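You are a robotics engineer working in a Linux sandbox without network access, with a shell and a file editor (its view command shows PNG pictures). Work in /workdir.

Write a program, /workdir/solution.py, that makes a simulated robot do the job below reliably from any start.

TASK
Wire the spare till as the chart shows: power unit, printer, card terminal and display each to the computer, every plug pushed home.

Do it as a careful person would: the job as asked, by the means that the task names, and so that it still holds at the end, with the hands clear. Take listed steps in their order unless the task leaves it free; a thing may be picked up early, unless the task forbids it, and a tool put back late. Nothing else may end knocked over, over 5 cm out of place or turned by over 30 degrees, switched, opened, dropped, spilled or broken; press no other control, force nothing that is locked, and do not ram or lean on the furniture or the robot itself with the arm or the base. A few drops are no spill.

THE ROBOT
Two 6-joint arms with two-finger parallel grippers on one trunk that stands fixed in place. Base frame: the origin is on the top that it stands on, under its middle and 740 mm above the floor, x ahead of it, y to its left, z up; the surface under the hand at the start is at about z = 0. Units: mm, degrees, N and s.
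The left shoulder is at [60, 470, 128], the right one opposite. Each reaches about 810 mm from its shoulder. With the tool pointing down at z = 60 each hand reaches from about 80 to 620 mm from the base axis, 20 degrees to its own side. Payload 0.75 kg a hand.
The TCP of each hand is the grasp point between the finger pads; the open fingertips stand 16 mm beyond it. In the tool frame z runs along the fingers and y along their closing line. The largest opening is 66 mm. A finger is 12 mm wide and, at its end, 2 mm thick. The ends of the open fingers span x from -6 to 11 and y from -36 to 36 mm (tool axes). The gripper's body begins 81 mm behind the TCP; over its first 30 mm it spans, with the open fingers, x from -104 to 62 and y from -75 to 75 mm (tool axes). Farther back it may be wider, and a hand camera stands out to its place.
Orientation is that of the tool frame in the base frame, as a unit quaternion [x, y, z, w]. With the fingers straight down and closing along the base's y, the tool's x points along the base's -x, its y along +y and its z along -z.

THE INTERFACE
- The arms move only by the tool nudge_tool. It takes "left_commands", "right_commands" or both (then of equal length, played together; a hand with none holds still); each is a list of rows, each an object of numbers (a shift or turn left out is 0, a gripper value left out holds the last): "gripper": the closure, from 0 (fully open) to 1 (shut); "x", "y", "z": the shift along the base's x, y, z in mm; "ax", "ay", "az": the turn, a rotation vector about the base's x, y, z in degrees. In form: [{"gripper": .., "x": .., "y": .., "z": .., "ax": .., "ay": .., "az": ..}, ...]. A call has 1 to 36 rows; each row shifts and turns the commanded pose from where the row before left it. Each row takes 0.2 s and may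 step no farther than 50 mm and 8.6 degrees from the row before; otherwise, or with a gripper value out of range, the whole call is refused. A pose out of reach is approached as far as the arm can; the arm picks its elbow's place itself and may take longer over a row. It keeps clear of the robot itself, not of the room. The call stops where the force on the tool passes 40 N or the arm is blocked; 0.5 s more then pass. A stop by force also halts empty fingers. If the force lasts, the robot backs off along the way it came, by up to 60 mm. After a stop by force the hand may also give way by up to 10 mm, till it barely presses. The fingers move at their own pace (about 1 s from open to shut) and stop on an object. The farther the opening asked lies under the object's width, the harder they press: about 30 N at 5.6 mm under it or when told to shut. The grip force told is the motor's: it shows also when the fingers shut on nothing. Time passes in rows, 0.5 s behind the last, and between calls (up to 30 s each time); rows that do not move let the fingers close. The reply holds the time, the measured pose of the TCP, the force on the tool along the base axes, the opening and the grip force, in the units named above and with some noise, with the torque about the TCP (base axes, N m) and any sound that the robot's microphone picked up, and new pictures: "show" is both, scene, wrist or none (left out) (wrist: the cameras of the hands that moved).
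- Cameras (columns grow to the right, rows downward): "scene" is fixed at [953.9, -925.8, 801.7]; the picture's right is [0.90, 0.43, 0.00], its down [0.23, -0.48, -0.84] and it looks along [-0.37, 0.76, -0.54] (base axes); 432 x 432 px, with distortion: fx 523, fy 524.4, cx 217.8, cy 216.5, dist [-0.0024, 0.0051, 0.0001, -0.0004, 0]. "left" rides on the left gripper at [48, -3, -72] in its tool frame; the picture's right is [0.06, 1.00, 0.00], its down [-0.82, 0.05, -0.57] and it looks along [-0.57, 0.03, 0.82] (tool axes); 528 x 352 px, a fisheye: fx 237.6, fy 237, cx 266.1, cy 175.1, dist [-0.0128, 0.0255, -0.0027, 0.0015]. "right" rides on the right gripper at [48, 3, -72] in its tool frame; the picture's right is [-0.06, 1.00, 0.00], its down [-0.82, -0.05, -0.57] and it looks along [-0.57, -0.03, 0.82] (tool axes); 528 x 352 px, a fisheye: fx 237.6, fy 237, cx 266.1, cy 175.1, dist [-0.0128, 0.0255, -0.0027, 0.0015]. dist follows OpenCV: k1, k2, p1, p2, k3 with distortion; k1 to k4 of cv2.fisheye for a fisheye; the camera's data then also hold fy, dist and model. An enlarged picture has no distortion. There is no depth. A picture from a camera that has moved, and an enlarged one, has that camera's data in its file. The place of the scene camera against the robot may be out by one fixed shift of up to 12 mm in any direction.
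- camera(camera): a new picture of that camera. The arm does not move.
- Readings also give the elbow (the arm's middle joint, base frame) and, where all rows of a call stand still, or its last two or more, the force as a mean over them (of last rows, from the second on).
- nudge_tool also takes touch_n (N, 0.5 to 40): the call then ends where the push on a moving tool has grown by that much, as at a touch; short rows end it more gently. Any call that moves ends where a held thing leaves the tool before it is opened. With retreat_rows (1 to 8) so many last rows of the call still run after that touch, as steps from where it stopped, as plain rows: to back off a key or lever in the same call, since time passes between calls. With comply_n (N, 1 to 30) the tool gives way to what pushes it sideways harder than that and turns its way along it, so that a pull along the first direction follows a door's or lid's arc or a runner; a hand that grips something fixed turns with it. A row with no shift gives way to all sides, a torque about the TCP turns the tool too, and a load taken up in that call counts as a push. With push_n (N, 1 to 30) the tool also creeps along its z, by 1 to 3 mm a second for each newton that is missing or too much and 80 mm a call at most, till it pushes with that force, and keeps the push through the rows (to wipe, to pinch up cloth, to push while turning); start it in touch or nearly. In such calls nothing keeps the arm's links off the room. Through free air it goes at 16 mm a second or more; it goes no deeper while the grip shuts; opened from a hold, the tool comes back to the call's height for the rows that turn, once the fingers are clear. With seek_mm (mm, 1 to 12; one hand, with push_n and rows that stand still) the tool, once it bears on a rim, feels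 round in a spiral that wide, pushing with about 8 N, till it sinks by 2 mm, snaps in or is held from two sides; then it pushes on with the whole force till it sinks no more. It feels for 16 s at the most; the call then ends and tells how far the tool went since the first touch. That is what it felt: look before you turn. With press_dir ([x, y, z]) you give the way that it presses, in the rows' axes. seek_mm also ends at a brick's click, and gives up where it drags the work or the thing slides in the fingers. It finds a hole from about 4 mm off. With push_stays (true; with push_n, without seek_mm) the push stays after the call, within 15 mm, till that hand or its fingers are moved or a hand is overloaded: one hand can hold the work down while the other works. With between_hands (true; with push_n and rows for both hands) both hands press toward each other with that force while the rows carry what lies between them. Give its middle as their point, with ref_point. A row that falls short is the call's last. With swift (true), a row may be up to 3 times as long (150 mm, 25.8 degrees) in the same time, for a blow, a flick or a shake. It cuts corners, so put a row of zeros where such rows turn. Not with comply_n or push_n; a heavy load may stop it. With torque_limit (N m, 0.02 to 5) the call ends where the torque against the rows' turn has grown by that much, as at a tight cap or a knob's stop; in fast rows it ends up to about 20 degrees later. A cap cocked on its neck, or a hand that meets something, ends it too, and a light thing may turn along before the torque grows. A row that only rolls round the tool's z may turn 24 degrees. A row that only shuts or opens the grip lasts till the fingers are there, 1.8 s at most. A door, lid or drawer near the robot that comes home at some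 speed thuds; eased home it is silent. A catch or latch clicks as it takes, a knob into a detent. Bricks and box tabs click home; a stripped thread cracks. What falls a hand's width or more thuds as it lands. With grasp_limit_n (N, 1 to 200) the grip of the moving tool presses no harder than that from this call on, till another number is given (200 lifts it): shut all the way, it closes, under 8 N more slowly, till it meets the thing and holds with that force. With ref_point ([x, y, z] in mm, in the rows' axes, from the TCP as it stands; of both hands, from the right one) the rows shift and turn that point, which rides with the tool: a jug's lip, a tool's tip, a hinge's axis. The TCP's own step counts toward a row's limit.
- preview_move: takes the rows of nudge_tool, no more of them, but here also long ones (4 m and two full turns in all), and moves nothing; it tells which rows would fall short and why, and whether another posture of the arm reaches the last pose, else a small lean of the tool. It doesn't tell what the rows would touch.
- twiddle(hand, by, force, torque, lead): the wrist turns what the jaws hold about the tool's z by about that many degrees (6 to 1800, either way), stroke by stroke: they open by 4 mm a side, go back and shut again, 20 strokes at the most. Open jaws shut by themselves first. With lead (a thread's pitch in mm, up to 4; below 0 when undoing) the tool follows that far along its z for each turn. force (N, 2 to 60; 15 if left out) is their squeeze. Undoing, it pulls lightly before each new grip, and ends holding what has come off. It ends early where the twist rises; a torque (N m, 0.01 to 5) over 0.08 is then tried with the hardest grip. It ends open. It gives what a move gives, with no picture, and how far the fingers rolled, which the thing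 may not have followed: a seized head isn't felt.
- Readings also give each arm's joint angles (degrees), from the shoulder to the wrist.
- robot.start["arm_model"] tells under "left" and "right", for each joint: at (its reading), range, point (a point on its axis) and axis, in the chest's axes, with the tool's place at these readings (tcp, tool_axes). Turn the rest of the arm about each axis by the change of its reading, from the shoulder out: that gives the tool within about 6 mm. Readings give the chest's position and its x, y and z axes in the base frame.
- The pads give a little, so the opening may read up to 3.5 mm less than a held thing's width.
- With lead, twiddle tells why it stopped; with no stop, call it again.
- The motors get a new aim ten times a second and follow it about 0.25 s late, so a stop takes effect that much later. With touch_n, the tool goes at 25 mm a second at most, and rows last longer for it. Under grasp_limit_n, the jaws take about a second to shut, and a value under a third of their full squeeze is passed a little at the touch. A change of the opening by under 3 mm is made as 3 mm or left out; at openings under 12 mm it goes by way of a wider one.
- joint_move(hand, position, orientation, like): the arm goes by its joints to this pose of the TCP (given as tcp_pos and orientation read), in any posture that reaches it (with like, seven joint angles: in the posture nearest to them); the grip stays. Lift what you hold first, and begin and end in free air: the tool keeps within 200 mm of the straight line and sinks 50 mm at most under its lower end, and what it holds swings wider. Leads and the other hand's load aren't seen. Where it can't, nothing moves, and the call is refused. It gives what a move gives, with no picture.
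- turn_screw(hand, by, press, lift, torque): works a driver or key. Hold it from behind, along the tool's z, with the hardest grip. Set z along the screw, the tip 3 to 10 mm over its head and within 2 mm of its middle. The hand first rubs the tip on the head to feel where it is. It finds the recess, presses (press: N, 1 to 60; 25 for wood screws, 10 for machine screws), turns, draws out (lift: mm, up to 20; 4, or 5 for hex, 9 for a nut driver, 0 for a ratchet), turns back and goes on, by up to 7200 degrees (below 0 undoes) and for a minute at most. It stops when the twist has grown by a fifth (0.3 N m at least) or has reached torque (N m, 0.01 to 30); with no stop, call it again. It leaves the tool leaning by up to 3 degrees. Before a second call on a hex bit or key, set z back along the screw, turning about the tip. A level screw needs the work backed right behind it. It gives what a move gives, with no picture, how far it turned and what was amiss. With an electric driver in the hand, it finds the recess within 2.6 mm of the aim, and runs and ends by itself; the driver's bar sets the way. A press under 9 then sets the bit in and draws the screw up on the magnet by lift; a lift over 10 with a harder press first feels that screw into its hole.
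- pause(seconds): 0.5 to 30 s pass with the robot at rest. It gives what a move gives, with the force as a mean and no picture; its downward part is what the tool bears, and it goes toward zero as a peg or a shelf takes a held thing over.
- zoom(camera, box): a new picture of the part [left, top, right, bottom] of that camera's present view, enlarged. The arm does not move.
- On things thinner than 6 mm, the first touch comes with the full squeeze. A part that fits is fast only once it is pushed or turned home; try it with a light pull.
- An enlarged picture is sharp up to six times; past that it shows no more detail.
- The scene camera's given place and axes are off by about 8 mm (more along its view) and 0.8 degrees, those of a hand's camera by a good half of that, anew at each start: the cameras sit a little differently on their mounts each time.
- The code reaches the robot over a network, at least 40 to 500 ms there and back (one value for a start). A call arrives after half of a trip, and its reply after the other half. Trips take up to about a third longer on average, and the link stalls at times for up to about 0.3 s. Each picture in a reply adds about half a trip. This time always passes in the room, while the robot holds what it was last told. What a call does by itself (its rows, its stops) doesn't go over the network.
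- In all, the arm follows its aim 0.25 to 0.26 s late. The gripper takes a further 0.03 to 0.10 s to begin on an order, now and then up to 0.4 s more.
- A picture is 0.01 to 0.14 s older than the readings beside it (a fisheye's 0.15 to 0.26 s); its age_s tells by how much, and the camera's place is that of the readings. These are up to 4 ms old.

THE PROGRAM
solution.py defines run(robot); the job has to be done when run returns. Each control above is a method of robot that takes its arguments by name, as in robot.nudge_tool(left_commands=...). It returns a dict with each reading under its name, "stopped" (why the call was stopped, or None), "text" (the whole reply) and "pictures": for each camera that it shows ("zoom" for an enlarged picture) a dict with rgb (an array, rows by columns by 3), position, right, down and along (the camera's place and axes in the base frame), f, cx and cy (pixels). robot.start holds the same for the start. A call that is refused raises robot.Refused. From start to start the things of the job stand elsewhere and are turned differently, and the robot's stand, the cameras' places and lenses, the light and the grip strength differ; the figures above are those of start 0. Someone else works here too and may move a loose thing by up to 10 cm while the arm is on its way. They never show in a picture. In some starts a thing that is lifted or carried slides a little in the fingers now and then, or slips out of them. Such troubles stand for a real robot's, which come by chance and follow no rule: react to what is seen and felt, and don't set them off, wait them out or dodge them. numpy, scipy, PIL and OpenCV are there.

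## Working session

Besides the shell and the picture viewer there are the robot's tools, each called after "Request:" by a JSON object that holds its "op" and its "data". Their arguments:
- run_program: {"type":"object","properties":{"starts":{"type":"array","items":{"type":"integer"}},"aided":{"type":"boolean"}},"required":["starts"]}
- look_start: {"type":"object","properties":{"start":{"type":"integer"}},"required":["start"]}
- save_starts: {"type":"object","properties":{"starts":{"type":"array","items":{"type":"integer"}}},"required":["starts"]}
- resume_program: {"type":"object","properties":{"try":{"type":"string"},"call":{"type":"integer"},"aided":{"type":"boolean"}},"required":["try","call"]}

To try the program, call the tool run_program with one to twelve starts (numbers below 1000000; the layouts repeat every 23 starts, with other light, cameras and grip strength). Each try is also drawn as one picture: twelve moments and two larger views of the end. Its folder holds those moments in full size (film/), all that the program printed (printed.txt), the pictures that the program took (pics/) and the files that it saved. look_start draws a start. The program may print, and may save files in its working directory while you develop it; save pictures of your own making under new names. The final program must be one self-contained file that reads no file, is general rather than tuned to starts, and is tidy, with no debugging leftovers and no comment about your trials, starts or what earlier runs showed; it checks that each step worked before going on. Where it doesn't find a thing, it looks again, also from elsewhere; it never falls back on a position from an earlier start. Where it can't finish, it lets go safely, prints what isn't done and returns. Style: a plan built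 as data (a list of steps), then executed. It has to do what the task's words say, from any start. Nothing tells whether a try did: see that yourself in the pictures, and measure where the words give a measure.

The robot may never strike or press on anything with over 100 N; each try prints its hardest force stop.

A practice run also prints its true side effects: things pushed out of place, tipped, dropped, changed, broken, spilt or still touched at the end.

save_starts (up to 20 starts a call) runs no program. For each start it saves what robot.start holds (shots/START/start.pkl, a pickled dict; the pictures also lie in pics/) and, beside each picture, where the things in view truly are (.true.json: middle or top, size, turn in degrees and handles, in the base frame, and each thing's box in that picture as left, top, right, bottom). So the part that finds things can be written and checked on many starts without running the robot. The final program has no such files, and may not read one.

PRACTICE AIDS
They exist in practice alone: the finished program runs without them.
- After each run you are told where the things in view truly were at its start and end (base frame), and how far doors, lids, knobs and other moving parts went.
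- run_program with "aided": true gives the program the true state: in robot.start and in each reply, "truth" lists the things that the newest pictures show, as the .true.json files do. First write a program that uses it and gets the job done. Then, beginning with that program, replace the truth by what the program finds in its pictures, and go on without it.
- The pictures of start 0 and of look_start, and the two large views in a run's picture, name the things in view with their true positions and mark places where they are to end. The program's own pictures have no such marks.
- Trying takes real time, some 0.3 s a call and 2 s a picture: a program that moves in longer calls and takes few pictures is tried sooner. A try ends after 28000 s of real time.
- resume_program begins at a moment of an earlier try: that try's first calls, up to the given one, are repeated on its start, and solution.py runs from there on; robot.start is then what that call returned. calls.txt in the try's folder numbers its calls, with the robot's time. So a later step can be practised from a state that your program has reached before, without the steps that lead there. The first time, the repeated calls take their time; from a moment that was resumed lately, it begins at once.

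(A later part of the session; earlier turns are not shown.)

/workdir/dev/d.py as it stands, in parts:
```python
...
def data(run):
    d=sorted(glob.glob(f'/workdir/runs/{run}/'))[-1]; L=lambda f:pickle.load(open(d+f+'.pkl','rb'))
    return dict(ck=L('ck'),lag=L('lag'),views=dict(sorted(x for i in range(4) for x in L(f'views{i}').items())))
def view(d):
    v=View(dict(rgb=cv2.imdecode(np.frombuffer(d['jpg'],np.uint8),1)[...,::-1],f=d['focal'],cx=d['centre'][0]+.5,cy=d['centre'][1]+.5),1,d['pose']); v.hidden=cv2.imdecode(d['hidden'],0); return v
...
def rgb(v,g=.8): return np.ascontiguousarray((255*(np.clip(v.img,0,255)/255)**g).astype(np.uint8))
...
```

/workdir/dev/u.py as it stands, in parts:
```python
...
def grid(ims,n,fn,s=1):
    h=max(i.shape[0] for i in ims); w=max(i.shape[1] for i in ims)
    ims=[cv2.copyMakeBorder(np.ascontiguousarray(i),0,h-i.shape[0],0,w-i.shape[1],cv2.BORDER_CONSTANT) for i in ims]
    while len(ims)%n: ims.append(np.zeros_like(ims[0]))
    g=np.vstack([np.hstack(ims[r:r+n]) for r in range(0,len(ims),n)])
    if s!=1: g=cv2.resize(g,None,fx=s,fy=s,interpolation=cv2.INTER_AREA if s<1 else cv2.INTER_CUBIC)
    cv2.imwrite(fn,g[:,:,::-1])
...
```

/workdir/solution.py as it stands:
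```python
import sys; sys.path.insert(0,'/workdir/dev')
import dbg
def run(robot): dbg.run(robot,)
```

```bash
cd /workdir/dev && cat src/b_vision.py
```

```text
# -------------------------------------------------------------------------------------------- vision

VIVID, PALE = 0.24, 0.14  # the least saturation of a coloured thing, and of a label that its text washes out


def white_gains(rgb):
    pixels = np.asarray(rgb)[::3, ::3].reshape(-1, 3).astype(float)
    top = pixels.max(1)
    pixels = pixels[(top < 252) & (top > 60) & (pixels.min(1) > 0.6 * top)]
    pixels = pixels[pixels.sum(1) >= np.percentile(pixels.sum(1), 60)]
    return (1 / np.median(pixels / pixels.mean(1, keepdims=True), axis=0)).astype(np.float32)


def colourness(img, colour, relative=True):
    hue, saturation, top = cv2.split(cv2.cvtColor(img, cv2.COLOR_RGB2HSV))
    middle, width = HUES[colour]
    return np.clip((width - np.abs(wrap(hue - middle))) / 8, 0, 1) * saturation * top / (top + 30 if relative else 255)


def closing(img, size):
    return cv2.morphologyEx(img, cv2.MORPH_CLOSE, np.ones((size, size)))


def sample(img, uv, outside=np.nan):
    uv = np.asarray(uv, np.float32)
    count = uv.size // 2
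    values = cv2.remap(img, np.resize(uv, (count // 1024 + 1, 1024, 2)), None, cv2.INTER_LINEAR,
                       borderValue=(outside,) * 4)
    return values.reshape(-1, *img.shape[2:])[:count].reshape(uv.shape[:-1] + img.shape[2:])


def camera_pose(picture):
    axes = np.array([picture["right"], picture["down"], picture["along"]], float).T
    return frame(Rotation.from_matrix(axes), picture["position"])


class View:
    """An undistorted picture, its camera's pose, and the pixels that are known to show nothing of use."""

    def __init__(self, picture, gains, pose):
        self.img = np.minimum(picture["rgb"] * gains, 255 * np.min(gains), dtype=np.float32)  # glare stays white
        self.focal, self.centre = picture["f"], np.array([picture["cx"], picture["cy"]]) - 0.5
        self.pose = pose
        self.hidden = np.zeros(self.img.shape[:2], np.uint8)

    def pixels(self, local):
        return local[..., :2] / np.maximum(local[..., 2:], 1e-3) * self.focal + self.centre

    def project(self, points):
        return self.pixels(apply(inverse(self.pose), points))

    def rays(self, uv):
        xy = (np.asarray(uv, float) - self.centre) / self.focal
        return unit(np.concatenate([xy, np.ones_like(xy[..., :1])], -1)) @ self.pose[:3, :3].T

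    def at_height(self, uv, z):
        rays = self.rays(uv)
        return self.pose[:3, 3] + rays * (z - self.pose[2, 3]) / np.minimum(rays[..., 2:], -1e-3)

    def scale_at(self, points):
        return self.focal / np.maximum(apply(inverse(self.pose), points)[..., 2], 1)

    def cover(self, solids, grow=0):
        """The pixels that convex solids, each given by its corners, cover."""
        mask = np.zeros_like(self.hidden)
        for corners in solids:
            hull = cv2.convexHull(np.clip(self.project(corners), -1e4, 1e4).round().astype(np.int32))
            cv2.fillConvexPoly(mask, hull, 1)
            cv2.polylines(mask, [hull], True, 1, 2 * grow + 1)
        return mask

    def coloured(self, colour, least=VIVID):
        return ((colourness(self.img, colour) > least) & (self.hidden == 0)).astype(np.uint8)

    def around(self, point, radius):
        """The part of this view about a point."""
        uv = self.project(point + CORNERS * radius)
        size = np.array(self.img.shape[1::-1])
        u, v = low = np.clip(uv.min(0) - 12, 0, size - 2).astype(int)
        right, bottom = np.clip(uv.max(0) + 12, low + 2, size).astype(int)
        cx, cy = self.centre - low + 0.5
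        part = View({"rgb": self.img[v:bottom, u:right], "f": self.focal, "cx": cx, "cy": cy}, 1, self.pose)
        part.hidden = np.ascontiguousarray(self.hidden[v:bottom, u:right])
        return part


def snap(signal, uv, normal, reach, blur, ridge=False):
    """Moves outline points along their normals to the signal's steepest fall, or to its ridge."""
    step, half = (blur / 4, 12) if ridge else (max(0.5, blur / 2), 4)
    lag = np.arange(-half, half + 1) * step / blur
    kernel = (1 - lag ** 2 if ridge else -lag) * np.exp(-0.5 * lag ** 2)
    kernel = (kernel - kernel.mean()) / kernel.clip(0).sum()
    count = int(np.ceil(reach / step)) + 1 + half
    t = np.arange(-count, count + 1) * step
    profile = sample(signal, uv[:, None] + t[:, None] * normal[:, None])
    response = np.nan_to_num(np.lib.stride_tricks.sliding_window_view(profile, len(kernel), axis=1) @ kernel)
    response = length(response) if response.ndim == 3 else response
    t = t[half:-half]
    k = 1 + np.argmax((response * (1 - 0.4 * (t / t[-1]) ** 2))[:, 1:-1], axis=1)
    a, b, c = (response[np.arange(len(uv)), k + d] for d in (-1, 0, 1))
    offset = t[k] + step * np.clip(0.5 * (c - a) / np.maximum(2 * b - a - c, 1e-9), -1, 1)
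    return uv + offset[:, None] * normal, np.where((b >= a) & (b >= c), b, 0)


def fit_outline(view, pose, outline, find, reaches, spread, start=None):
    """Fits a thing's pose to the edges that are found about its outline.

    Gives the pose and the shares of the visible and of the whole outline that lie on edges.
    """
    x = np.zeros(6) if start is None else untwist(inverse(pose) @ start)
    to_camera = inverse(view.pose) @ pose
    for reach in reaches:
        T = to_camera @ twist(x)
        points, along, outward = outline(inverse(T)[:3, 3])
        uv, ahead, outside = (view.pixels(apply(T, points + d)) for d in (0, 0.1 * along, 0.1 * outward))
        normal = unit(ahead - uv)[:, ::-1] * [1, -1]
        normal *= np.where(np.sum(normal * (outside - uv), 1) < 0, -1, 1)[:, None]
        found, good = find(uv, normal, reach)
        shown = sample(view.hidden, found, 1) == 0
        good &= shown
        if good.sum() < 8:
            return pose, 0.0, 0.0

        def misses(x):
            return np.sum((view.pixels(apply(to_camera @ twist(x), points[good])) - found[good]) * normal[good], 1)

        x = solve(misses, x, spread, max(0.3, reach / 6))
    matched = np.sum(np.abs(misses(x)) < max(0.9, 0.45 * reach))
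    return pose @ twist(x), matched / shown.sum(), matched / len(uv)


def edges_of(signal):
    def find(uv, normal, reach):
        found, strength = snap(signal, uv, normal, reach, max(0.8, reach / 8))
        return found, strength > max(0.04, 0.35 * np.percentile(strength, 75))
    return find


def edge(a, b, outward, count):
    """Points of a straight piece of outline, with its direction and the way out at each."""
    a, b = np.asarray(a, float), np.asarray(b, float)
    t = (np.arange(count)[:, None] + 0.5) / count
    return np.stack([a + t * (b - a), np.tile(unit(b - a), (count, 1)), np.tile(outward, (count, 1))])


def rectangle(half, up, counts):
    w, h = half
    return np.concatenate([piece for s in (-1, 1) for piece in (
        edge([0, 1 - w, up + s * h], [0, w - 1, up + s * h], [0, 0, s], counts[0]),
        edge([0, s * w, up + 0.9 - h], [0, s * w, up + h - 0.9], [0, s, 0], counts[1]))], 1)


def ring(x, radius, count=16):
    a = np.arange(count) * 2 * np.pi / count
    return np.stack([np.full(count, x), radius * np.cos(a), radius * np.sin(a)], 1)


LABEL_OUTLINE = rectangle(LABEL, LABEL_UP, (14, 6))


def rim_outline(colour):
    if colour != "red":
        return rectangle(RIM[colour], 0, (16, 12))
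    out = ring(0, 1, 56)
    return np.stack([RIM[colour][0] * out, np.cross([1, 0, 0], out), out])


def plug_solids(colour):
    """Body, strain relief, tip and the start of the cord, each as corners and a rounding."""
    half, (reach, w, h) = BODY[colour], TIP[colour]
    tip = [ring(half[0] + x, w - less) if colour == "red" else
           lattice([half[0] + x], (less - w, w - less), (less - h, h - less))
           for x, less in ((0, 0), (reach - CHAMFER, 0), (reach, CHAMFER))]
    tail = -half[0] - RELIEF
    return [(CORNERS * (half - ROUNDING), ROUNDING), (np.r_[ring(-half[0], 4.17), ring(tail, 2.93)], 0),
            (np.concatenate(tip), 0), (np.r_[ring(tail, 1.7), ring(tail - 12, 2.2)], 0)]


def plug_outline(colour, eye, parts):
    """The silhouette of a plug's first parts, as seen from the eye."""
    axis = unit(-eye)
    side = unit(np.cross(axis, [0.9, 0.4, 0.01]))

    def seen(points):
        local = (points - eye) @ np.array([side, np.cross(axis, side), axis]).T
        return (length(eye) * local[:, :2] / local[:, 2:]).astype(np.float32)

    hulls = [(corners[cv2.convexHull(seen(corners), returnPoints=False)[:, 0]], rounding)
             for corners, rounding in plug_solids(colour)]
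    pieces = []
    for k, (hull, rounding) in enumerate(hulls[:parts]):
        loop = np.r_[hull, hull[:1]]
        run = np.r_[0, np.cumsum(length(np.diff(seen(loop), axis=0)))]
        share, i = np.modf(np.interp(np.arange(0.4, run[-1] - 0.01, 0.8), run, np.arange(len(run))))
        a, b = loop[i.astype(int)], loop[i.astype(int) + 1]
        outward = unit(np.cross(a - eye, b - eye))
        outward *= np.sign(np.sum(outward * (a - hull.mean(0)), 1, keepdims=True))
        points = a + share[:, None] * (b - a) + rounding * outward
        free = np.ones(len(points), bool)
        for m, (other, grown) in enumerate(hulls):
            tip_behind_body = (k, m) == (0, 2) and eye[0] < BODY[colour][0]
            if m != k and not tip_behind_body:
                polygon = seen(other)
                free &= [cv2.pointPolygonTest(polygon, p, True) < -0.7 - grown for p in seen(points).tolist()]
        pieces.append(np.stack([points, unit(b - a), outward])[:, free])
    return np.concatenate(pieces, 1)


def fit_label(view, colour, pose, spread):
    part = view.around(apply(pose, [0, 0, LABEL_UP]), 26)
    scale = view.scale_at(pose[:3, 3])
    signal = closing(colourness(part.img, colour, False), int(np.clip(2.5 * scale, 2, 15)) | 1)
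    reaches = np.maximum(1.5, scale * np.array([4, 2, 1]))
    return fit_outline(part, pose, lambda eye: LABEL_OUTLINE, edges_of(signal), reaches, spread)


def fit_plug(view, colour, pose, spread):
    """Fits a plug's coloured parts, from some millimetres off."""
    part = view.around(pose[:3, 3], 24)
    reaches = np.maximum(1.5, view.scale_at(pose[:3, 3]) * np.array([5, 3, 1.5, 0.8]))
    return fit_outline(part, pose, lambda eye: plug_outline(colour, eye, 2),
                       edges_of(colourness(part.img, colour, False)), reaches, spread)


def refine_plug(view, colour, pose, spread):
    """Fits a plug with its metal tip, in a picture from close by."""
    scale = max(3.0, view.scale_at(pose[:3, 3]))

    def find(uv, normal, reach):
        found, strength = snap(view.img, uv, normal, reach, 0.2 * scale)
        return found, strength > 18

    fits = [fit_outline(view, pose, lambda eye: plug_outline(colour, eye, 3), find, scale * np.array([1, 0.6, 0.5]),
                        spread, start) for start in (pose, fit_plug(view, colour, pose, spread)[0])]
    return max(fits, key=lambda fit: fit[1])


def blobs(mask):
    """Middle, area and direction of each patch in a mask."""
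    for contour in cv2.findContours(mask, cv2.RETR_LIST, cv2.CHAIN_APPROX_SIMPLE)[0]:
        m = cv2.moments(cv2.convexHull(contour))
        if m["m00"] >= 40:
            a = 0.5 * np.arctan2(2 * m["mu11"], m["mu20"] - m["mu02"])
            yield np.array([m["m10"], m["m01"]]) / m["m00"], m["m00"], np.array([np.cos(a), np.sin(a)])


def find_labels(view, colour, yaw=None, spread=(8, 8, 1, .3, .3, 8), shades=(VIVID, PALE)):
    """Middles of the labels of a colour on dark, upright faces."""
    labels, dark = [], max(150, 0.7 * np.percentile(view.img[::8, ::8], 90))
    for uv, area, direction in chain(*(blobs(closing(view.coloured(colour, least), 5)) for least in shades)):
        p, q = view.at_height([uv, uv + direction], SOCKET_Z + LABEL_UP)
        if not on_bench(p):
            continue
        inward = np.cross(q - p, [0, 0, 1])
        inward *= np.sign(inward @ (p - view.pose[:3, 3]))
        pose = flat(p[0], p[1], SOCKET_Z, bearing(inward) if yaw is None else yaw)
        expected = cv2.contourArea(cv2.convexHull(view.project(apply(pose, LABEL_OUTLINE[0])).astype(np.float32)))
        if not 0.4 * expected < area < 2.2 * expected:
            continue
        pose, _, share = fit_label(view, colour, pose, spread)
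        surround = sample(view.img, view.project(apply(pose, LABEL_OUTLINE[0] + 3.5 * LABEL_OUTLINE[2])), 0)
        if share > 0.48 and np.median(surround.max(1)) < dark:
            labels.append(apply(pose, [0, 0, LABEL_UP]))
    return labels


def find_chart(view):
    """The pose of the chart, which faces the table's middle, if enough of its coloured marks show."""
    columns = shift(y=(np.arange(len(COLOURS)) - 1.5) * CHART_PITCH)
    probes = [[0, side * (half[0] - 5), z] for half, z in CHART_MARKS for side in (-1, 1)]
    x, y, yaw = options(range(20, 580, 6), range(-320, 321, 6), range(-72, 73, 4))
    charts = flat(x, y, 0, yaw + 180 * (x > 300))
    tints = [closing(colourness(view.img, colour), int(view.focal / 200) | 1) for colour in COLOURS]
    covered = sum(sample(tint.clip(0, 2 * VIVID), view.project(apply(charts @ column, probes)), 0).sum(1)
                  for tint, column in zip(tints, columns))
    chart = charts[covered.argmax()]
    points, *ways = np.concatenate([rectangle(half, z, (int(half[0] / 2), 5)) for half, z in CHART_MARKS], 1)
    outline = apply(columns, points).reshape(-1, 3), *np.tile(ways, (1, len(columns), 1))
    reaches = np.clip(view.scale_at(apply(chart, probes[0])) * np.array([8, 5, 3, 2]), 2, 40)
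    chart, _, share = fit_outline(view, chart, lambda eye: outline, edges_of(np.max(tints, 0)), reaches,
                                  (15, 15, 0.7, .02, .02, 5))
    DBG("chartfit", chart, share)
    return flat(*chart[:2, 3], 0, yaw_of(chart)) @ shift(-3) if share > 0.26 else None


def on_bench(points):
    return (np.abs(points[..., 0] - 320) < 450) & (np.abs(points[..., 1]) < 700)


def find_computer(view):
    """The frame along whose y the most labels stand as they do on the computer, and how many do."""
    labels, best, best_score = {colour: find_labels(view, colour) for colour in COLOURS}, (None, 0), 0
    for first, last in combinations(COLOURS, 2):
        for p, q in product(labels[first], labels[last]):
            along = unit(q - p)
            middle = (p + q - along * (PORTS[first] + PORTS[last])) / 2
            misses = [min((length((label - middle - along * y)[:2]) for label in labels[colour]), default=np.inf)
                      for colour, y in PORTS.items()]
            scores = [1 - miss / 30 for miss in misses if miss < 9]
            if len(scores) > 1 and sum(scores) > best_score:
                best, best_score = (flat(*middle[:2], 0, bearing(along) - 90), len(scores)), sum(scores)
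    return best


def find_plugs(view, colour, within):
    """Poses of the plugs of a colour that lie on the table, the clearest first."""
    half = BODY[colour]
    probes = np.array([(x, y, 0, 1.0) for x in (-11, -5.5, 0, 5.5, 10) for y in (2 - half[1], 0, half[1] - 2)]
                      + [(-x, 0, 0, 1.5) for x in (17, 21, 25, 29)] + [(20, 0, 0, -2), (25, 0, 0, -1)]
                      + [(x, s * y, 0, -0.6) for s in (-1, 1)
                         for x, y in ((-24, 8), (-30, 8), (-7, half[1] + 7), (7, half[1] + 7), (22, 6))])
    probes, weights = probes[:, :3], probes[:, 3] / probes[:, 3].clip(0).sum()
    offsets, yaws = lattice(range(-12, 13, 2), range(-12, 13, 2), [0]), np.arange(0, 360, 10)
    mask = closing(view.coloured(colour), 3)
    soft = cv2.GaussianBlur(np.where(view.hidden, np.float32(0.4), mask), (0, 0), 1.2)
    plugs = []
    for _ in range(5):
        v, u = np.nonzero(mask)
        places = view.at_height(np.stack([u, v], 1), half[2])
        thickness = cv2.distanceTransform(mask, cv2.DIST_L2, 5)[v, u] / view.scale_at(places) * within(places)
        if thickness.max(initial=0) < 4.4:
            break
        middle = places[thickness.argmax()]
        probed = middle + offsets[:, None, None] + apply(turn(Z, yaws), probes)
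        scores = sample(soft, view.project(probed), 0.4) @ weights
        i, j = np.unravel_index(scores.argmax(), scores.shape)
        doubt = 500 / length(middle - view.pose[:3, 3])
        pose, _, share = fit_plug(view, colour, flat(*middle + offsets[i], yaws[j]), (8, 8, doubt, doubt, doubt, 15))
        score = sample(soft, view.project(apply(pose, probes)), 0.4) @ weights
        if share > 0.3 and score > 0.5:
            plugs.append((share + score, flat(*view.at_height(view.project(pose[:3, 3]), LYING_Z), yaw_of(pose))))
        mask &= 1 - view.cover([apply(pose, CORNERS * half), middle + 4 * CORNERS])
    return [pose for _, pose in sorted(plugs, key=lambda plug: -plug[0])]


def find_crossings(view, lower, upper):
    """Where a cord of one colour runs over one of another, which shows as a gap in the lower."""
    contours = cv2.findContours(view.coloured(lower), cv2.RETR_EXTERNAL, cv2.CHAIN_APPROX_NONE)[0]
    pieces = [contour[:, 0] for contour in contours if cv2.contourArea(contour) > 60]
    cover, places = cv2.dilate(view.coloured(upper), np.ones((5, 5))), []
    for a, b in combinations([piece for piece in pieces if on_bench(view.at_height(piece[0], CORD_Z))], 2):
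        distances, nearest = cKDTree(a).query(b)
        gap = np.linspace(a[nearest[distances.argmin()]], b[distances.argmin()], 12)
        ends = view.at_height(gap[[0, -1]], CORD_Z)
        if length(ends[1] - ends[0]) < 75 and sample(cover, gap[3:-3], 0).mean() > 0.4:
            places.append(ends.mean(0))
    return np.reshape(places, (-1, 3))


def fit_socket(view, colour, pose, search, spread):
    """Fits a socket's bright rim and its label. Gives the pose and the share of them that was found."""
    scale = view.scale_at(pose[:3, 3])
    light = np.log(view.img.min(2) + 25)
    tint = closing(colourness(view.img, colour), int(3.4 * scale) | 1)
    ground = cv2.morphologyEx(cv2.blur(light, (3, 3)), cv2.MORPH_OPEN, np.ones((int(2.2 * scale) | 1,) * 2))
    ridges = np.clip(cv2.GaussianBlur(light - ground, (0, 0), 0.45 * scale) / 0.3, 0, 1) * (tint < 0.2)
    ridges = np.where(view.hidden, 0.3, ridges).astype(np.float32)
    marked = np.where(view.hidden, 0.5, tint > 0.2).astype(np.float32)
    rim, (label, _, outward) = rim_outline(colour), LABEL_OUTLINE
    steps = np.arange(-search, search + 0.1, 0.6) * scale
    moves = np.stack(np.meshgrid(steps, steps), -1).reshape(-1, 1, 2)
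    eye, guesses = view.pose[:3, 3], []
    for nearer in (-search / 2, 0, search / 2):
        T = shift(*nearer * unit(eye - pose[:3, 3])) @ pose
        score = sum(weight * sample(image, view.project(apply(T, points)) + moves, 0.3).mean(1)
                    for weight, image, points in ((1, ridges, rim[0]), (1, marked, label - 1.5 * outward),
                                                  (-1, marked, label + 1.5 * outward)))
        place = eye + view.rays(view.project(T[:3, 3]) + moves[score.argmax(), 0]) * length(T[:3, 3] - eye)
        guesses.append((score.max(), shift(*place - pose[:3, 3]) @ pose))
    count = rim.shape[1]

    def find(uv, normal, reach):
        found, strength = map(np.concatenate, zip(snap(light, uv[:count], normal[:count], reach, 0.45 * scale, True),
                                                  snap(tint, uv[count:], normal[count:], 1.5 * reach, 0.3 * scale)))
        return found, strength > 0.08

    return fit_outline(view, pose, lambda eye: np.concatenate([rim, LABEL_OUTLINE], 1), find,
                       scale * np.array([1.6, 1, 0.5]), spread, max(guesses, key=lambda guess: guess[0])[1])[:2]


def finger_outline(gap):
    y = gap / 2
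    return np.concatenate([piece for s in (-1, 1) for piece in (
        edge([8.81, s * (y + 2.59), 14], [13.52, s * (y + 13.32), -10], [1, 0, 0.5], 12),
        edge([7.42, s * y, 16], [-0.48, s * y, 16], [0, -s, 0], 8),
        edge([-2.21, s * (y + 0.2), 14], [-12.4, s * (y + 3), -14], [0, -s, 0], 10))], 1)


def fit_mount(mount, shots):
    """Where a hand's camera sits, from the fingers' edges in views at several openings."""
    x = np.zeros(6)
    for reach in (40, 25, 12, 6, 3):
        edges = []
        for view, gap in shots:
            points, along, outward = finger_outline(gap)
            uv, ahead, outside = (view.pixels(apply(inverse(mount @ twist(x)), points + d))
                                  for d in (0, 0.1 * along, 0.1 * outward))
            normal = unit(ahead - uv)[:, ::-1] * [1, -1]
            normal *= np.sign(np.sum(normal * (outside - uv), 1))[:, None]
            found, strength = snap(-np.log(view.img.max(2) + 25), uv, normal, reach, max(1, reach / 10))
            edges.append((view, points, found, normal * (strength > 0.3)[:, None]))

        def misses(x):
            T = inverse(mount @ twist(x))
            return np.concatenate([np.sum((v.pixels(apply(T, p)) - f) * n, 1) for v, p, f, n in edges])

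        x = solve(misses, x, (2.2, 2.2, 5.5, .35, .35, .35), max(0.5, reach / 8))
    return mount @ twist(x)
```

```bash
cd /workdir/dev && cat d.py; cat g.sh; cat mk.sh; cat final.sh; ./g.sh 072_start291 975 1060 '.' 200 | head -80
```

```text
import sys,glob,pickle,zlib,cv2,numpy as np
import main as M
from main import *
from u import grid
np.set_printoptions(precision=2,suppress=True,linewidth=200)
M.DBG=print
def data(run):
    d=sorted(glob.glob(f'/workdir/runs/{run}/'))[-1]; L=lambda f:pickle.load(open(d+f+'.pkl','rb'))
    return dict(ck=L('ck'),lag=L('lag'),views=dict(sorted(x for i in range(4) for x in L(f'views{i}').items())))
def view(d):
    v=View(dict(rgb=cv2.imdecode(np.frombuffer(d['jpg'],np.uint8),1)[...,::-1],f=d['focal'],cx=d['centre'][0]+.5,cy=d['centre'][1]+.5),1,d['pose']); v.hidden=cv2.imdecode(d['hidden'],0); return v
def state(D,n): return pickle.loads(zlib.decompress(D['ck'][max(k for k in D['ck'] if k<=n)]))[0]
def rgb(v,g=.8): return np.ascontiguousarray((255*(np.clip(v.img,0,255)/255)**g).astype(np.uint8))
def dots(im,uv,col=(255,0,255)):
    for p in uv: cv2.circle(im,tuple(np.clip(p,-1e4,1e4).round().astype(int)),1,col,-1)
def top(v,row,y=560,k=1.6):
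    yy,xx=np.meshgrid(np.arange(-y,y,k),np.arange(-90,290,k))
    return np.ascontiguousarray(sample(v.img,v.project(apply(row,np.stack([xx,yy,0*xx+3],-1))),0).clip(0,255).astype(np.uint8))
def pic(D,n):
    d=D['views'][n]; v=view(d); im=rgb(v)
    for kind,a,r in d.get('fits',[]):
        if kind=='plug': dots(im,v.project(apply(r[0],plug_outline(a[0],(inverse(r[0])@v.pose)[:3,3],3)[0])))
        else: dots(im,v.project(apply(r[0],np.r_[rim_outline(a[0])[0],LABEL_OUTLINE[0]])),(0,255,255))
    if d['name']=='scene': im=cv2.resize(im,(528,528),interpolation=cv2.INTER_AREA)
    cv2.putText(im,str(n),(5,30),0,1,(255,0,255),2); return im
if __name__=='__main__':
    # d.py RUN cols scale calls... | d.py RUN cols scale scene [from to]
    ims=[]
    for run in sorted(glob.glob('/workdir/runs/'+sys.argv[1])):
      D=data(run.split('/')[-1]); a=sys.argv[4:]
      if a[0] in ('scene','last'):
        row=state(D,1e9).bench.row; lo,hi=map(int,a[1:]) if a[1:] else (0,1e9)
        N=[n for n,d in D['views'].items() if d['name']=='scene' and lo<=n<=hi]
        for n in N[-1:] if a[0]=='last' else N:
                im=top(view(D['views'][n]),row); cv2.putText(im,run.split('start')[1]+':'+str(n),(5,30),0,1,(255,0,255),2)
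                if (im.max(2)>0).mean()>.5: ims.append(im)
      else:
        for x in a:
            lo,hi=map(int,(x.split('-')*2)[:2]); ims+=[pic(D,n) for n in D['views'] if lo<=n<=hi and (lo==hi or D['views'][n]['name']!='scene')]
    grid(ims,int(sys.argv[2]),'/workdir/v/a.png',float(sys.argv[3]))
#!/bin/bash
# g.sh run from to pattern
awk -v a=$2 -v b=$3 '$1+0>=a && $1+0<=b' /workdir/runs/$1/log.txt | grep -E "${4:-.}" | sed -E 's/ t[0-9]+ / /; s/\[ /[/g; s/ \]/]/g; s/\. / /g' | cut -c1-${5:-150}
#!/bin/bash
# usage: mk.sh 'steps=4' | mk.sh "resume=('020_start0',123),only=True"
cd /workdir/dev; cat src/*.py > main.py; python -c "import main" || exit 1
cat > /workdir/solution.py <<F
import sys; sys.path.insert(0,'/workdir/dev')
import dbg
def run(robot): dbg.run(robot,$1)
F
#!/bin/bash
cd /workdir/dev; cat src/*.py | grep -v '^\s*DBG(' > /workdir/solution.py; cd /workdir; python -c "import solution" && python -m pyflakes solution.py 2>/dev/null; grep -c DBG solution.py; wc -l solution.py
977 chartfit [124.5 323.4 -1.7 -0 -0 70.5] 0.18
981 chartfit [122.9 -2.7 0.7 0 0 -2.3] 0.22
985 chartfit [122.4 8.9 0.6 0 0 -3.] 0.19
985 PRINT Setback in trying to put the chart back: the chart is not in sight
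990 chartfit [278.2 24.2 0 0 0 -44.2] 0.10
994 chartfit [124 -5.2 0.5 -0 0 -1.5] 0.10
998 chartfit [572.9 -29.4 1.5 -0 -0 142.] 0.15
1002 chartfit [122.1 -3.4 0 0 0 -2.1] 0.21
1006 chartfit [123.5 9.5 -0.7 0 0 -3.2] 0.20
1006 PRINT Setback in trying to put the chart back: the chart is not in sight
1011 chartfit [309.5 56.6 -0 -0 0 -44.2] 0.09
1016 chartfit [124.6 -5.3 0.1 -0 0 -1.4] 0.10
1020 chartfit [560 -25.4 0.7 -0 -0 129.5] 0.18
1024 chartfit [122.3 -3.2 0.2 0 0 -2.2] 0.22
1028 chartfit [130.1 5.4 2.6 0 -0 -2.3] 0.16
1028 PRINT Setback in trying to put the chart back: the chart is not in sight
1033 chartfit [311.5 58.7 -0.1 -0 0 -44.2] 0.11
1037 chartfit [124.7 -4.9 0.2 -0 0 -1.5] 0.11
1041 chartfit [561 -34.9 0.4 -0 0 128.7] 0.18
1045 chartfit [121.8 -2.9 0.3 0 0 -2.3] 0.21
1049 chartfit [131.7 3 4.1 0 -0 -2.1] 0.22
1049 PRINT Setback in trying to put the chart back: the chart is not in sight
1049 PRINT Not done
1049 == STEP 27 clear the hands
1049 CK step
1056 END real 2402 cpu 211 filled 8
```

```bash
cd /workdir/dev && ./g.sh 072_start291 0 980 'chartfit|STEP [0-6] |STEP 26' 200; cat > t20.py <<'E'
from d import *
D=data('072_start291')
N=[n for n in D['views'] if 960<=n<=990]
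print(N,[D['views'][n]['name'] for n in N])
ims=[cv2.resize(rgb(view(D['views'][n])),(528,352)) if D['views'][n]['name']!='scene' else cv2.resize(rgb(view(D['views'][n])),(528,352)) for n in N]
for n in N: print(n, view(D['views'][n]).img.shape, view(D['views'][n]).focal)
grid(ims,3,'/workdir/v/a.png',1.0)
E
python t20.py
```

```text
0 == STEP 0 find the computer
15 chartfit [149.8 -174.3 7.4 -0 -0 -1.5] 0.58
15 == STEP 1 calibrate the cameras and the arms
55 == STEP 2 stand the chart clear of the arms
62 chartfit [175.9 -185.6 3.6 -0 -0 -1.3] 0.65
80 chartfit [115.3 -239.1 0 0 -0 -65.1] 0.06
84 chartfit [134.2 7.2 3.6 -0 -0 -3.3] 0.35
84 == STEP 3 calibrate on what the chart has hidden
84 == STEP 4 find the other devices
84 == STEP 5 see how the leads lie
91 == STEP 6 clear the green lead away
964 == STEP 26 put the chart back
969 chartfit [300.9 47.7 0.1 -0 0 -44.] 0.10
973 chartfit [294.4 -122.8 0.9 0 -0 -12.2] 0.18
977 chartfit [124.5 323.4 -1.7 -0 -0 70.5] 0.18
[964, 969, 971, 975, 979, 983, 990] ['scene', 'scene', 'left', 'right', 'left', 'right', 'scene']
964 (1728, 1728, 3) 1688.8
969 (1728, 1728, 3) 1688.8
971 (528, 528, 3) 291.2
975 (528, 528, 3) 291.2
979 (528, 528, 3) 291.2
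983 (528, 528, 3) 291.2
990 (1728, 1728, 3) 1688.8
```

View /workdir/v/a.png

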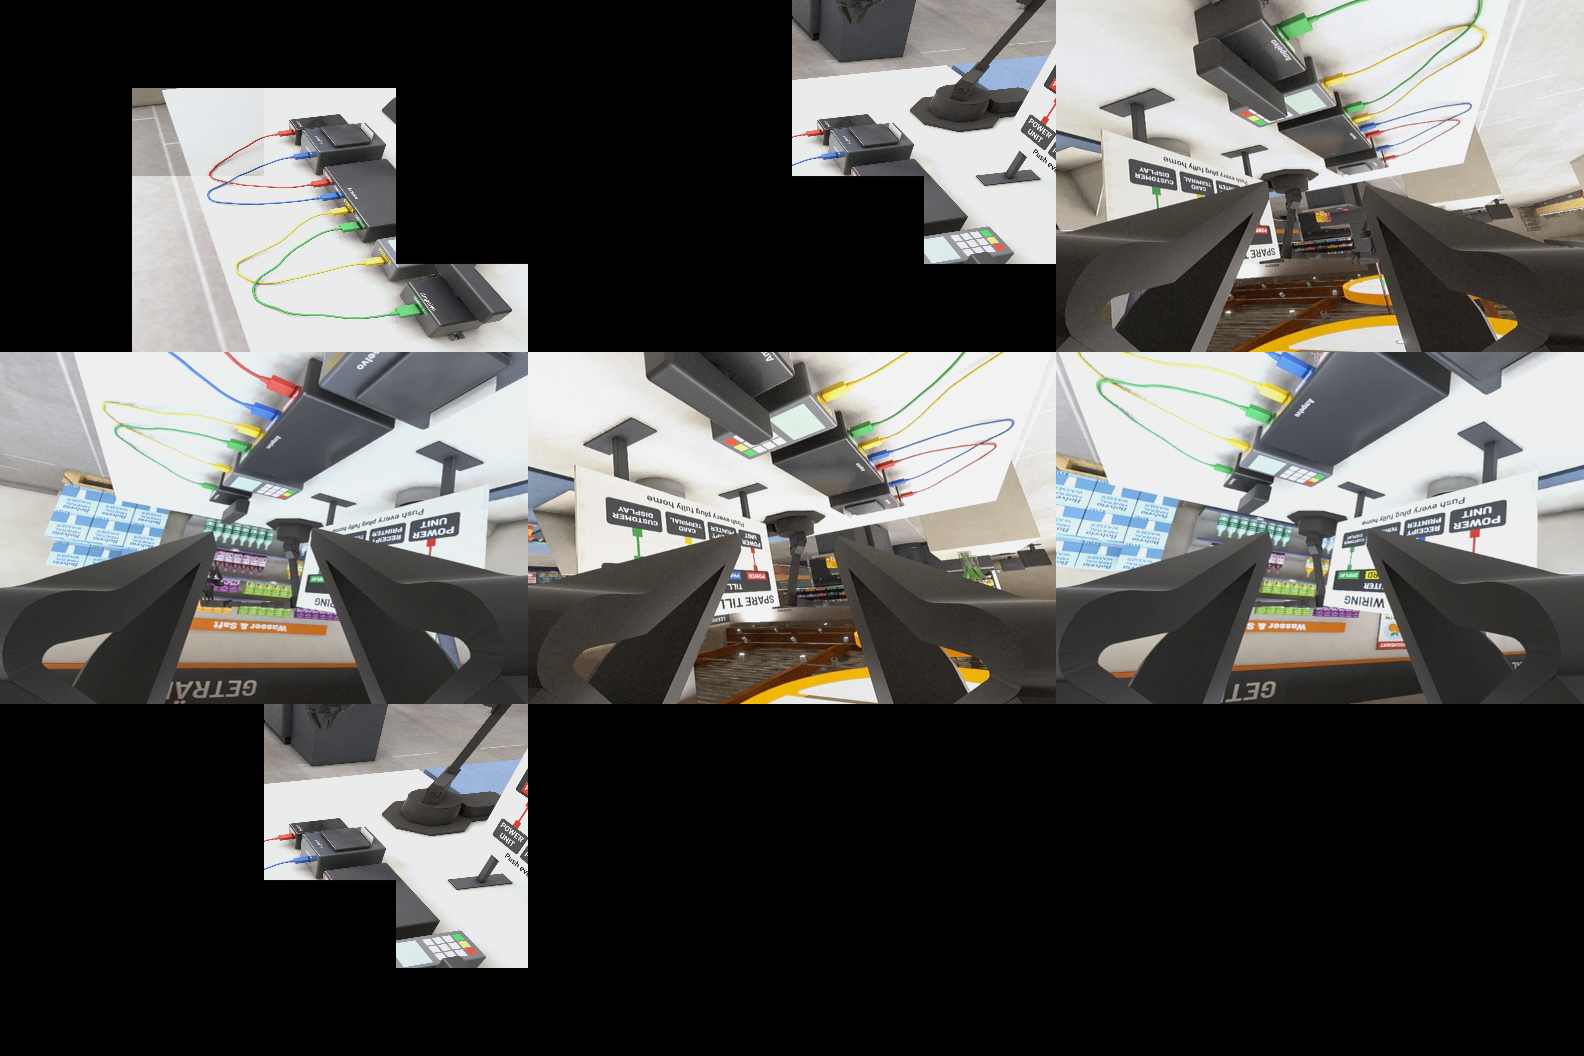

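```bash
cd /workdir/dev && cat src/a_base.py
```

```text
"""Wires the spare till: each coloured lead joins the computer to the device labelled in its colour.

Lengths are in mm and angles in degrees. Poses are 4 x 4 frames. A plug's x points to its tip, a
socket's x into its device, and the z of both is up.
"""
from collections import namedtuple
from contextlib import suppress
from itertools import chain, combinations, cycle, permutations, product

import cv2
import numpy as np
from scipy.ndimage import gaussian_filter, map_coordinates
from scipy.sparse.csgraph import connected_components, dijkstra
from scipy.spatial import cKDTree
from scipy.spatial.transform import Rotation

# ------------------------------------------------------------------------------ the things of the job

DEVICES = {"red": "power unit", "blue": "printer", "yellow": "card terminal", "green": "display"}
COLOURS = tuple(DEVICES)
HUES = {"red": (0, 27), "blue": (222, 36), "yellow": (52, 24), "green": (125, 44)}

BODY = {colour: np.array([15, 10.5 if colour == "green" else 8, 6.0]) for colour in COLOURS}
TIP = {"red": (9.6, 2.72, 2.72), "blue": (9, 6, 2.25), "yellow": (13, 5.87, 4), "green": (9, 7, 2.25)}
ROUNDING, RELIEF, CHAMFER, LYING_Z = 1.85, 10.0, 1.65, 6.0
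RIM = {"red": (3.7, 3.7), "blue": (7.1, 3.15), "yellow": (6.95, 4.95), "green": (8.1, 3.15)}
LABEL, LABEL_UP, SOCKET_Z = (20.1, 6.3), 19.7, 36.0
PORTS = dict(zip(COLOURS, (-78.0, -26.0, 26.0, 78.0)))  # the computer's sockets, along its face
CORD_Z, LEAD_WIDTH = 2.0, 50.0  # a slack lead lies in a U, with its plugs side by side
BEND_BACK, HALF_LEAD = 228.0, 243.0  # from the plugs to the U's bend, straight and along the cord
TABLE_FRONT, TABLE_HALF, ROW_HALF = 245.0, 700.0, 375.0  # from the middle of the computer's face
CHART_HALF, CHART_TOP, CHART_PITCH = 215.0, 420.0, 93.3
CHART_MARKS = (((36, 12.5), 310.0), ((7.5, 9.2), 282.8), ((7.5, 9.2), 221.8))  # of each colour: half sizes, height

# Boxes of a housing: from and to behind its face, half width, height.
HOUSINGS = {
    "computer": [(0, 140, 110, 72)],
    "power unit": [(0, 110, 30, 70)],
    "printer": [(0, 140, 55, 96), (33, 108, 48, 108), (98, 112, 40, 135)],
    "card terminal": [(0, 150, 40, 72)],
    "display": [(0, 75, 50, 70), (46, 74, 67, 138)],
}


class Trouble(Exception):
    """A step did not work."""


# ------------------------------------------------------------------------------------------ geometry

X, Y, Z = range(3)
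CORNERS = np.array(list(product((-1.0, 1.0), repeat=3)))


def shift(x=0.0, y=0.0, z=0.0):
    place = np.stack(np.broadcast_arrays(x, y, z), -1)
    T = np.tile(np.eye(4), place.shape[:-1] + (1, 1))
    T[..., :3, 3] = place
    return T


def turn(axis, angle):
    T = np.tile(np.eye(4), np.shape(angle) + (1, 1))
    i, j = (axis + 1) % 3, (axis + 2) % 3
    T[..., i, i] = T[..., j, j] = np.cos(np.radians(angle))
    T[..., j, i] = np.sin(np.radians(angle))
    T[..., i, j] = -T[..., j, i]
    return T


def flat(x, y, z, yaw):
    return shift(x, y, z) @ turn(Z, yaw)


def frame(rotation, place):
    T = shift(*place)
    T[:3, :3] = rotation.as_matrix()
    return T


def twist(x):
    return frame(Rotation.from_rotvec(np.radians(x[3:6])), x[:3])


def untwist(T):
    return np.r_[T[:3, 3], Rotation.from_matrix(T[:3, :3]).as_rotvec(degrees=True)]


def apply(T, points):
    points = np.asarray(points, float)
    if T.ndim == 2:
        return points @ T[:3, :3].T + T[:3, 3]
    return points @ np.swapaxes(T[..., :3, :3], -1, -2) + T[..., None, :3, 3]


def step_between(A, B):
    """Shift and rotation vector, in the base's axes, that lead from pose A to pose B."""
    return np.r_[B[:3, 3] - A[:3, 3], untwist(B @ inverse(A))[3:]]


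def medoid(poses):
    """The pose that agrees best with the others, and the earlier of two."""
    return min(poses, key=lambda pose: round(sum(length(step_between(pose, other)) for other in poses), 3))


def bearing(v):
    return np.degrees(np.arctan2(v[..., 1], v[..., 0]))


def yaw_of(T):
    return bearing(T[..., 0])


def wrap(angle):
    return (angle + 180) % 360 - 180


def length(v):
    return np.linalg.norm(v, axis=-1)


def unit(v):
    return np.asarray(v, float) / np.maximum(length(v), 1e-12)[..., None]


def lattice(*axes):
    return np.array(list(product(*axes)), float)


def options(*choices):
    return lattice(*choices).T


inverse = np.linalg.inv


def linearised(function, x):
    value = function(x)
    return value, np.stack([(function(x + d) - value) * 1e3 for d in np.eye(len(x)) * 1e-3], -1)


def solve(residuals, x, spread, scale=1.0, rounds=2):
    """Robust Gauss-Newton fit of values that are expected within their spread of zero."""
    x, spread = np.array(x, float), np.asarray(spread, float)
    for _ in range(rounds):
        r, J = linearised(lambda x: residuals(x) / scale, x)
        step = np.zeros(len(x))
        for _ in range(4):
            w = 1 / (1 + ((r + J @ step) / 2) ** 2)
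            step = -np.linalg.solve(J.T @ (J * w[:, None]) + np.diag(spread ** -2), J.T @ (w * r) + x / spread ** 2)
        x += step
    return x


# ---------------------------------------------------------------------------------------- kinematics

SIDES = {"left": 1, "right": -1}
UPPER_ARM, FOREARM, HAND, KINK = 305.9, 300.0, 199.7, 11.24
JOINT_LOW, JOINT_HIGH = np.array([-175, -104, 2, -175, -105, -175]), np.array([175, 70, 178, 175, 126, 175])
JOINT_SIGNS = {"left": np.array([-1, 1, 1, -1, 1, -1]), "right": np.ones(6)}
FULL_REACH = 602.5


def shoulder(side):
    return np.array([60.0, 470.0 * SIDES[side], 128.0])


def stretch(side, poses):
    return length(poses[..., :2, 3] - shoulder(side)[:2])


def links(side, joints):
    """Frames of the upper arm, the forearm and the tool."""
    q = np.moveaxis(np.asarray(joints, float), -1, 0)
    upper = shift(*shoulder(side)) @ turn(Z, q[0]) @ turn(Y, q[1] + KINK)
    fore = upper @ shift(z=UPPER_ARM) @ turn(Y, q[2] - KINK)
    return upper, fore, fore @ shift(z=FOREARM) @ turn(Z, q[3]) @ turn(Y, q[4]) @ turn(Z, q[5]) @ shift(z=HAND)


def tool_at(side, joints):
    return links(side, joints)[2]


def wrist_of(side, tool):
    return tool[..., :3, 3] - HAND * tool[..., :3, 2] - shoulder(side)


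def joints_for(side, tool):
    """Joint angles for a pose of the tool. Out of reach, the arm stretches towards it."""
    wrist = wrist_of(side, tool)
    span = np.clip(length(wrist), 50, FULL_REACH)
    bend = np.arccos((span ** 2 - UPPER_ARM ** 2 - FOREARM ** 2) / (2 * UPPER_ARM * FOREARM))
    pitch = np.arctan2(length(wrist[..., :2]), wrist[..., 2]) - np.arctan2(
        FOREARM * np.sin(bend), UPPER_ARM + FOREARM * np.cos(bend))
    waist, pitch, bend = np.degrees([np.arctan2(wrist[..., 1], wrist[..., 0]), pitch, bend])
    M = turn(Y, -pitch - bend) @ turn(Z, -waist) @ tool
    hand = np.degrees([np.arctan2(M[..., 1, 2], M[..., 0, 2]), np.arccos(np.clip(M[..., 2, 2], -1, 1)),
                       np.arctan2(M[..., 2, 1], -M[..., 2, 0])])
    return np.stack([waist, pitch - KINK, bend + KINK, *hand], -1)


def jacobian(side, joints, carried=np.eye(4)):
    """Step of a frame that rides on the tool, for one degree of each joint."""
    here = tool_at(side, joints) @ carried
    return np.stack([100 * step_between(here, T) for T in tool_at(side, joints + np.eye(6) / 100) @ carried], 1)


def pointing_down(heading, lean=0.0):
    """The tool with its camera behind the heading; with a lean, the wrist is ahead of the fingers."""
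    return turn(Z, heading) @ turn(Y, 180 + np.asarray(lean))


def finger_rings(gap):
    """Corners of cross-sections of both fingers, from the tips up."""
    return np.array([[lattice((-1.5 - 0.364 * up, 8.4 + 0.196 * up + 0.2 * max(up - 35, 0)),
                              (s * (gap / 2 + 0.075 * up), s * (gap / 2 + min(1.7 + 0.447 * up, 26))), [16 - up])
                      for up in (0, 8, 16, 26, 36, 46, 56, 66, 73)] for s in (-1, 1)])


GRIPPER_HULL = np.concatenate([
    lattice((-19, 19), np.linspace(-76, 76, 7), [-72]), lattice((-35, 35), (-25, 0, 25), (-72, -97)),
    lattice((46, 68), (-13, 13), (-71, -93)), lattice((-60, -79, -98), (-23, 0, 23), [-96]),
    lattice([-114], (-20, -7, 7, 20), [-117]), lattice((-35, 35), (-35, 35), (-150, -200))])
LINK_HULL = lattice((-30, 30), (-68, -23, 23, 68), np.linspace(30, 330, 11))


def clearance(boxes, points):
    """Least distance of the points from upright boxes, each a frame and its half sizes."""
    least = np.full(points.shape[:-2], np.inf)
    for T, half in boxes:
        beyond = np.abs((points - T[:3, 3]) @ T[:3, :3]) - half
        distance = length(np.maximum(beyond, 0)) + np.minimum(beyond.max(-1), 0)
        least = np.minimum(least, distance.min(-1))
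    return least


def base_clearance(side, tool):
    """Room that the gripper has left at its own arm's base, by which of its sides faces it."""
    outward = (tool[..., :3, 3] - shoulder(side)) * [1, 1, 0]
    x, y = (np.sum(unit(outward) * tool[..., :3, axis], -1) for axis in (X, Y))
    return length(outward) - 134 - 28 * np.maximum(x, 0) - 42 * np.abs(y) + np.maximum(tool[..., 2, 3] - 80, 0)


def arm_clearance(boxes, side, joints, gap):
    """Room between an arm and the boxes. The links and the table get some more than the gripper."""
    upper, fore, tool = links(side, joints)
    body, rings = apply(tool, GRIPPER_HULL), finger_rings(gap)
    backs = np.linspace(rings[:, 5:, 1], rings[:, 5:, 3], 6)[1:-1]
    hand = np.concatenate([body, apply(tool, rings.reshape(-1, 3)), apply(tool, backs.reshape(-1, 3))], -2)
    arm = np.concatenate([apply(upper, LINK_HULL), apply(fore, LINK_HULL)], -2)
    return np.min([clearance(boxes, hand), clearance(boxes, arm) - 4, body[..., 2].min(-1) - 15,
                   base_clearance(side, tool)], 0)
```

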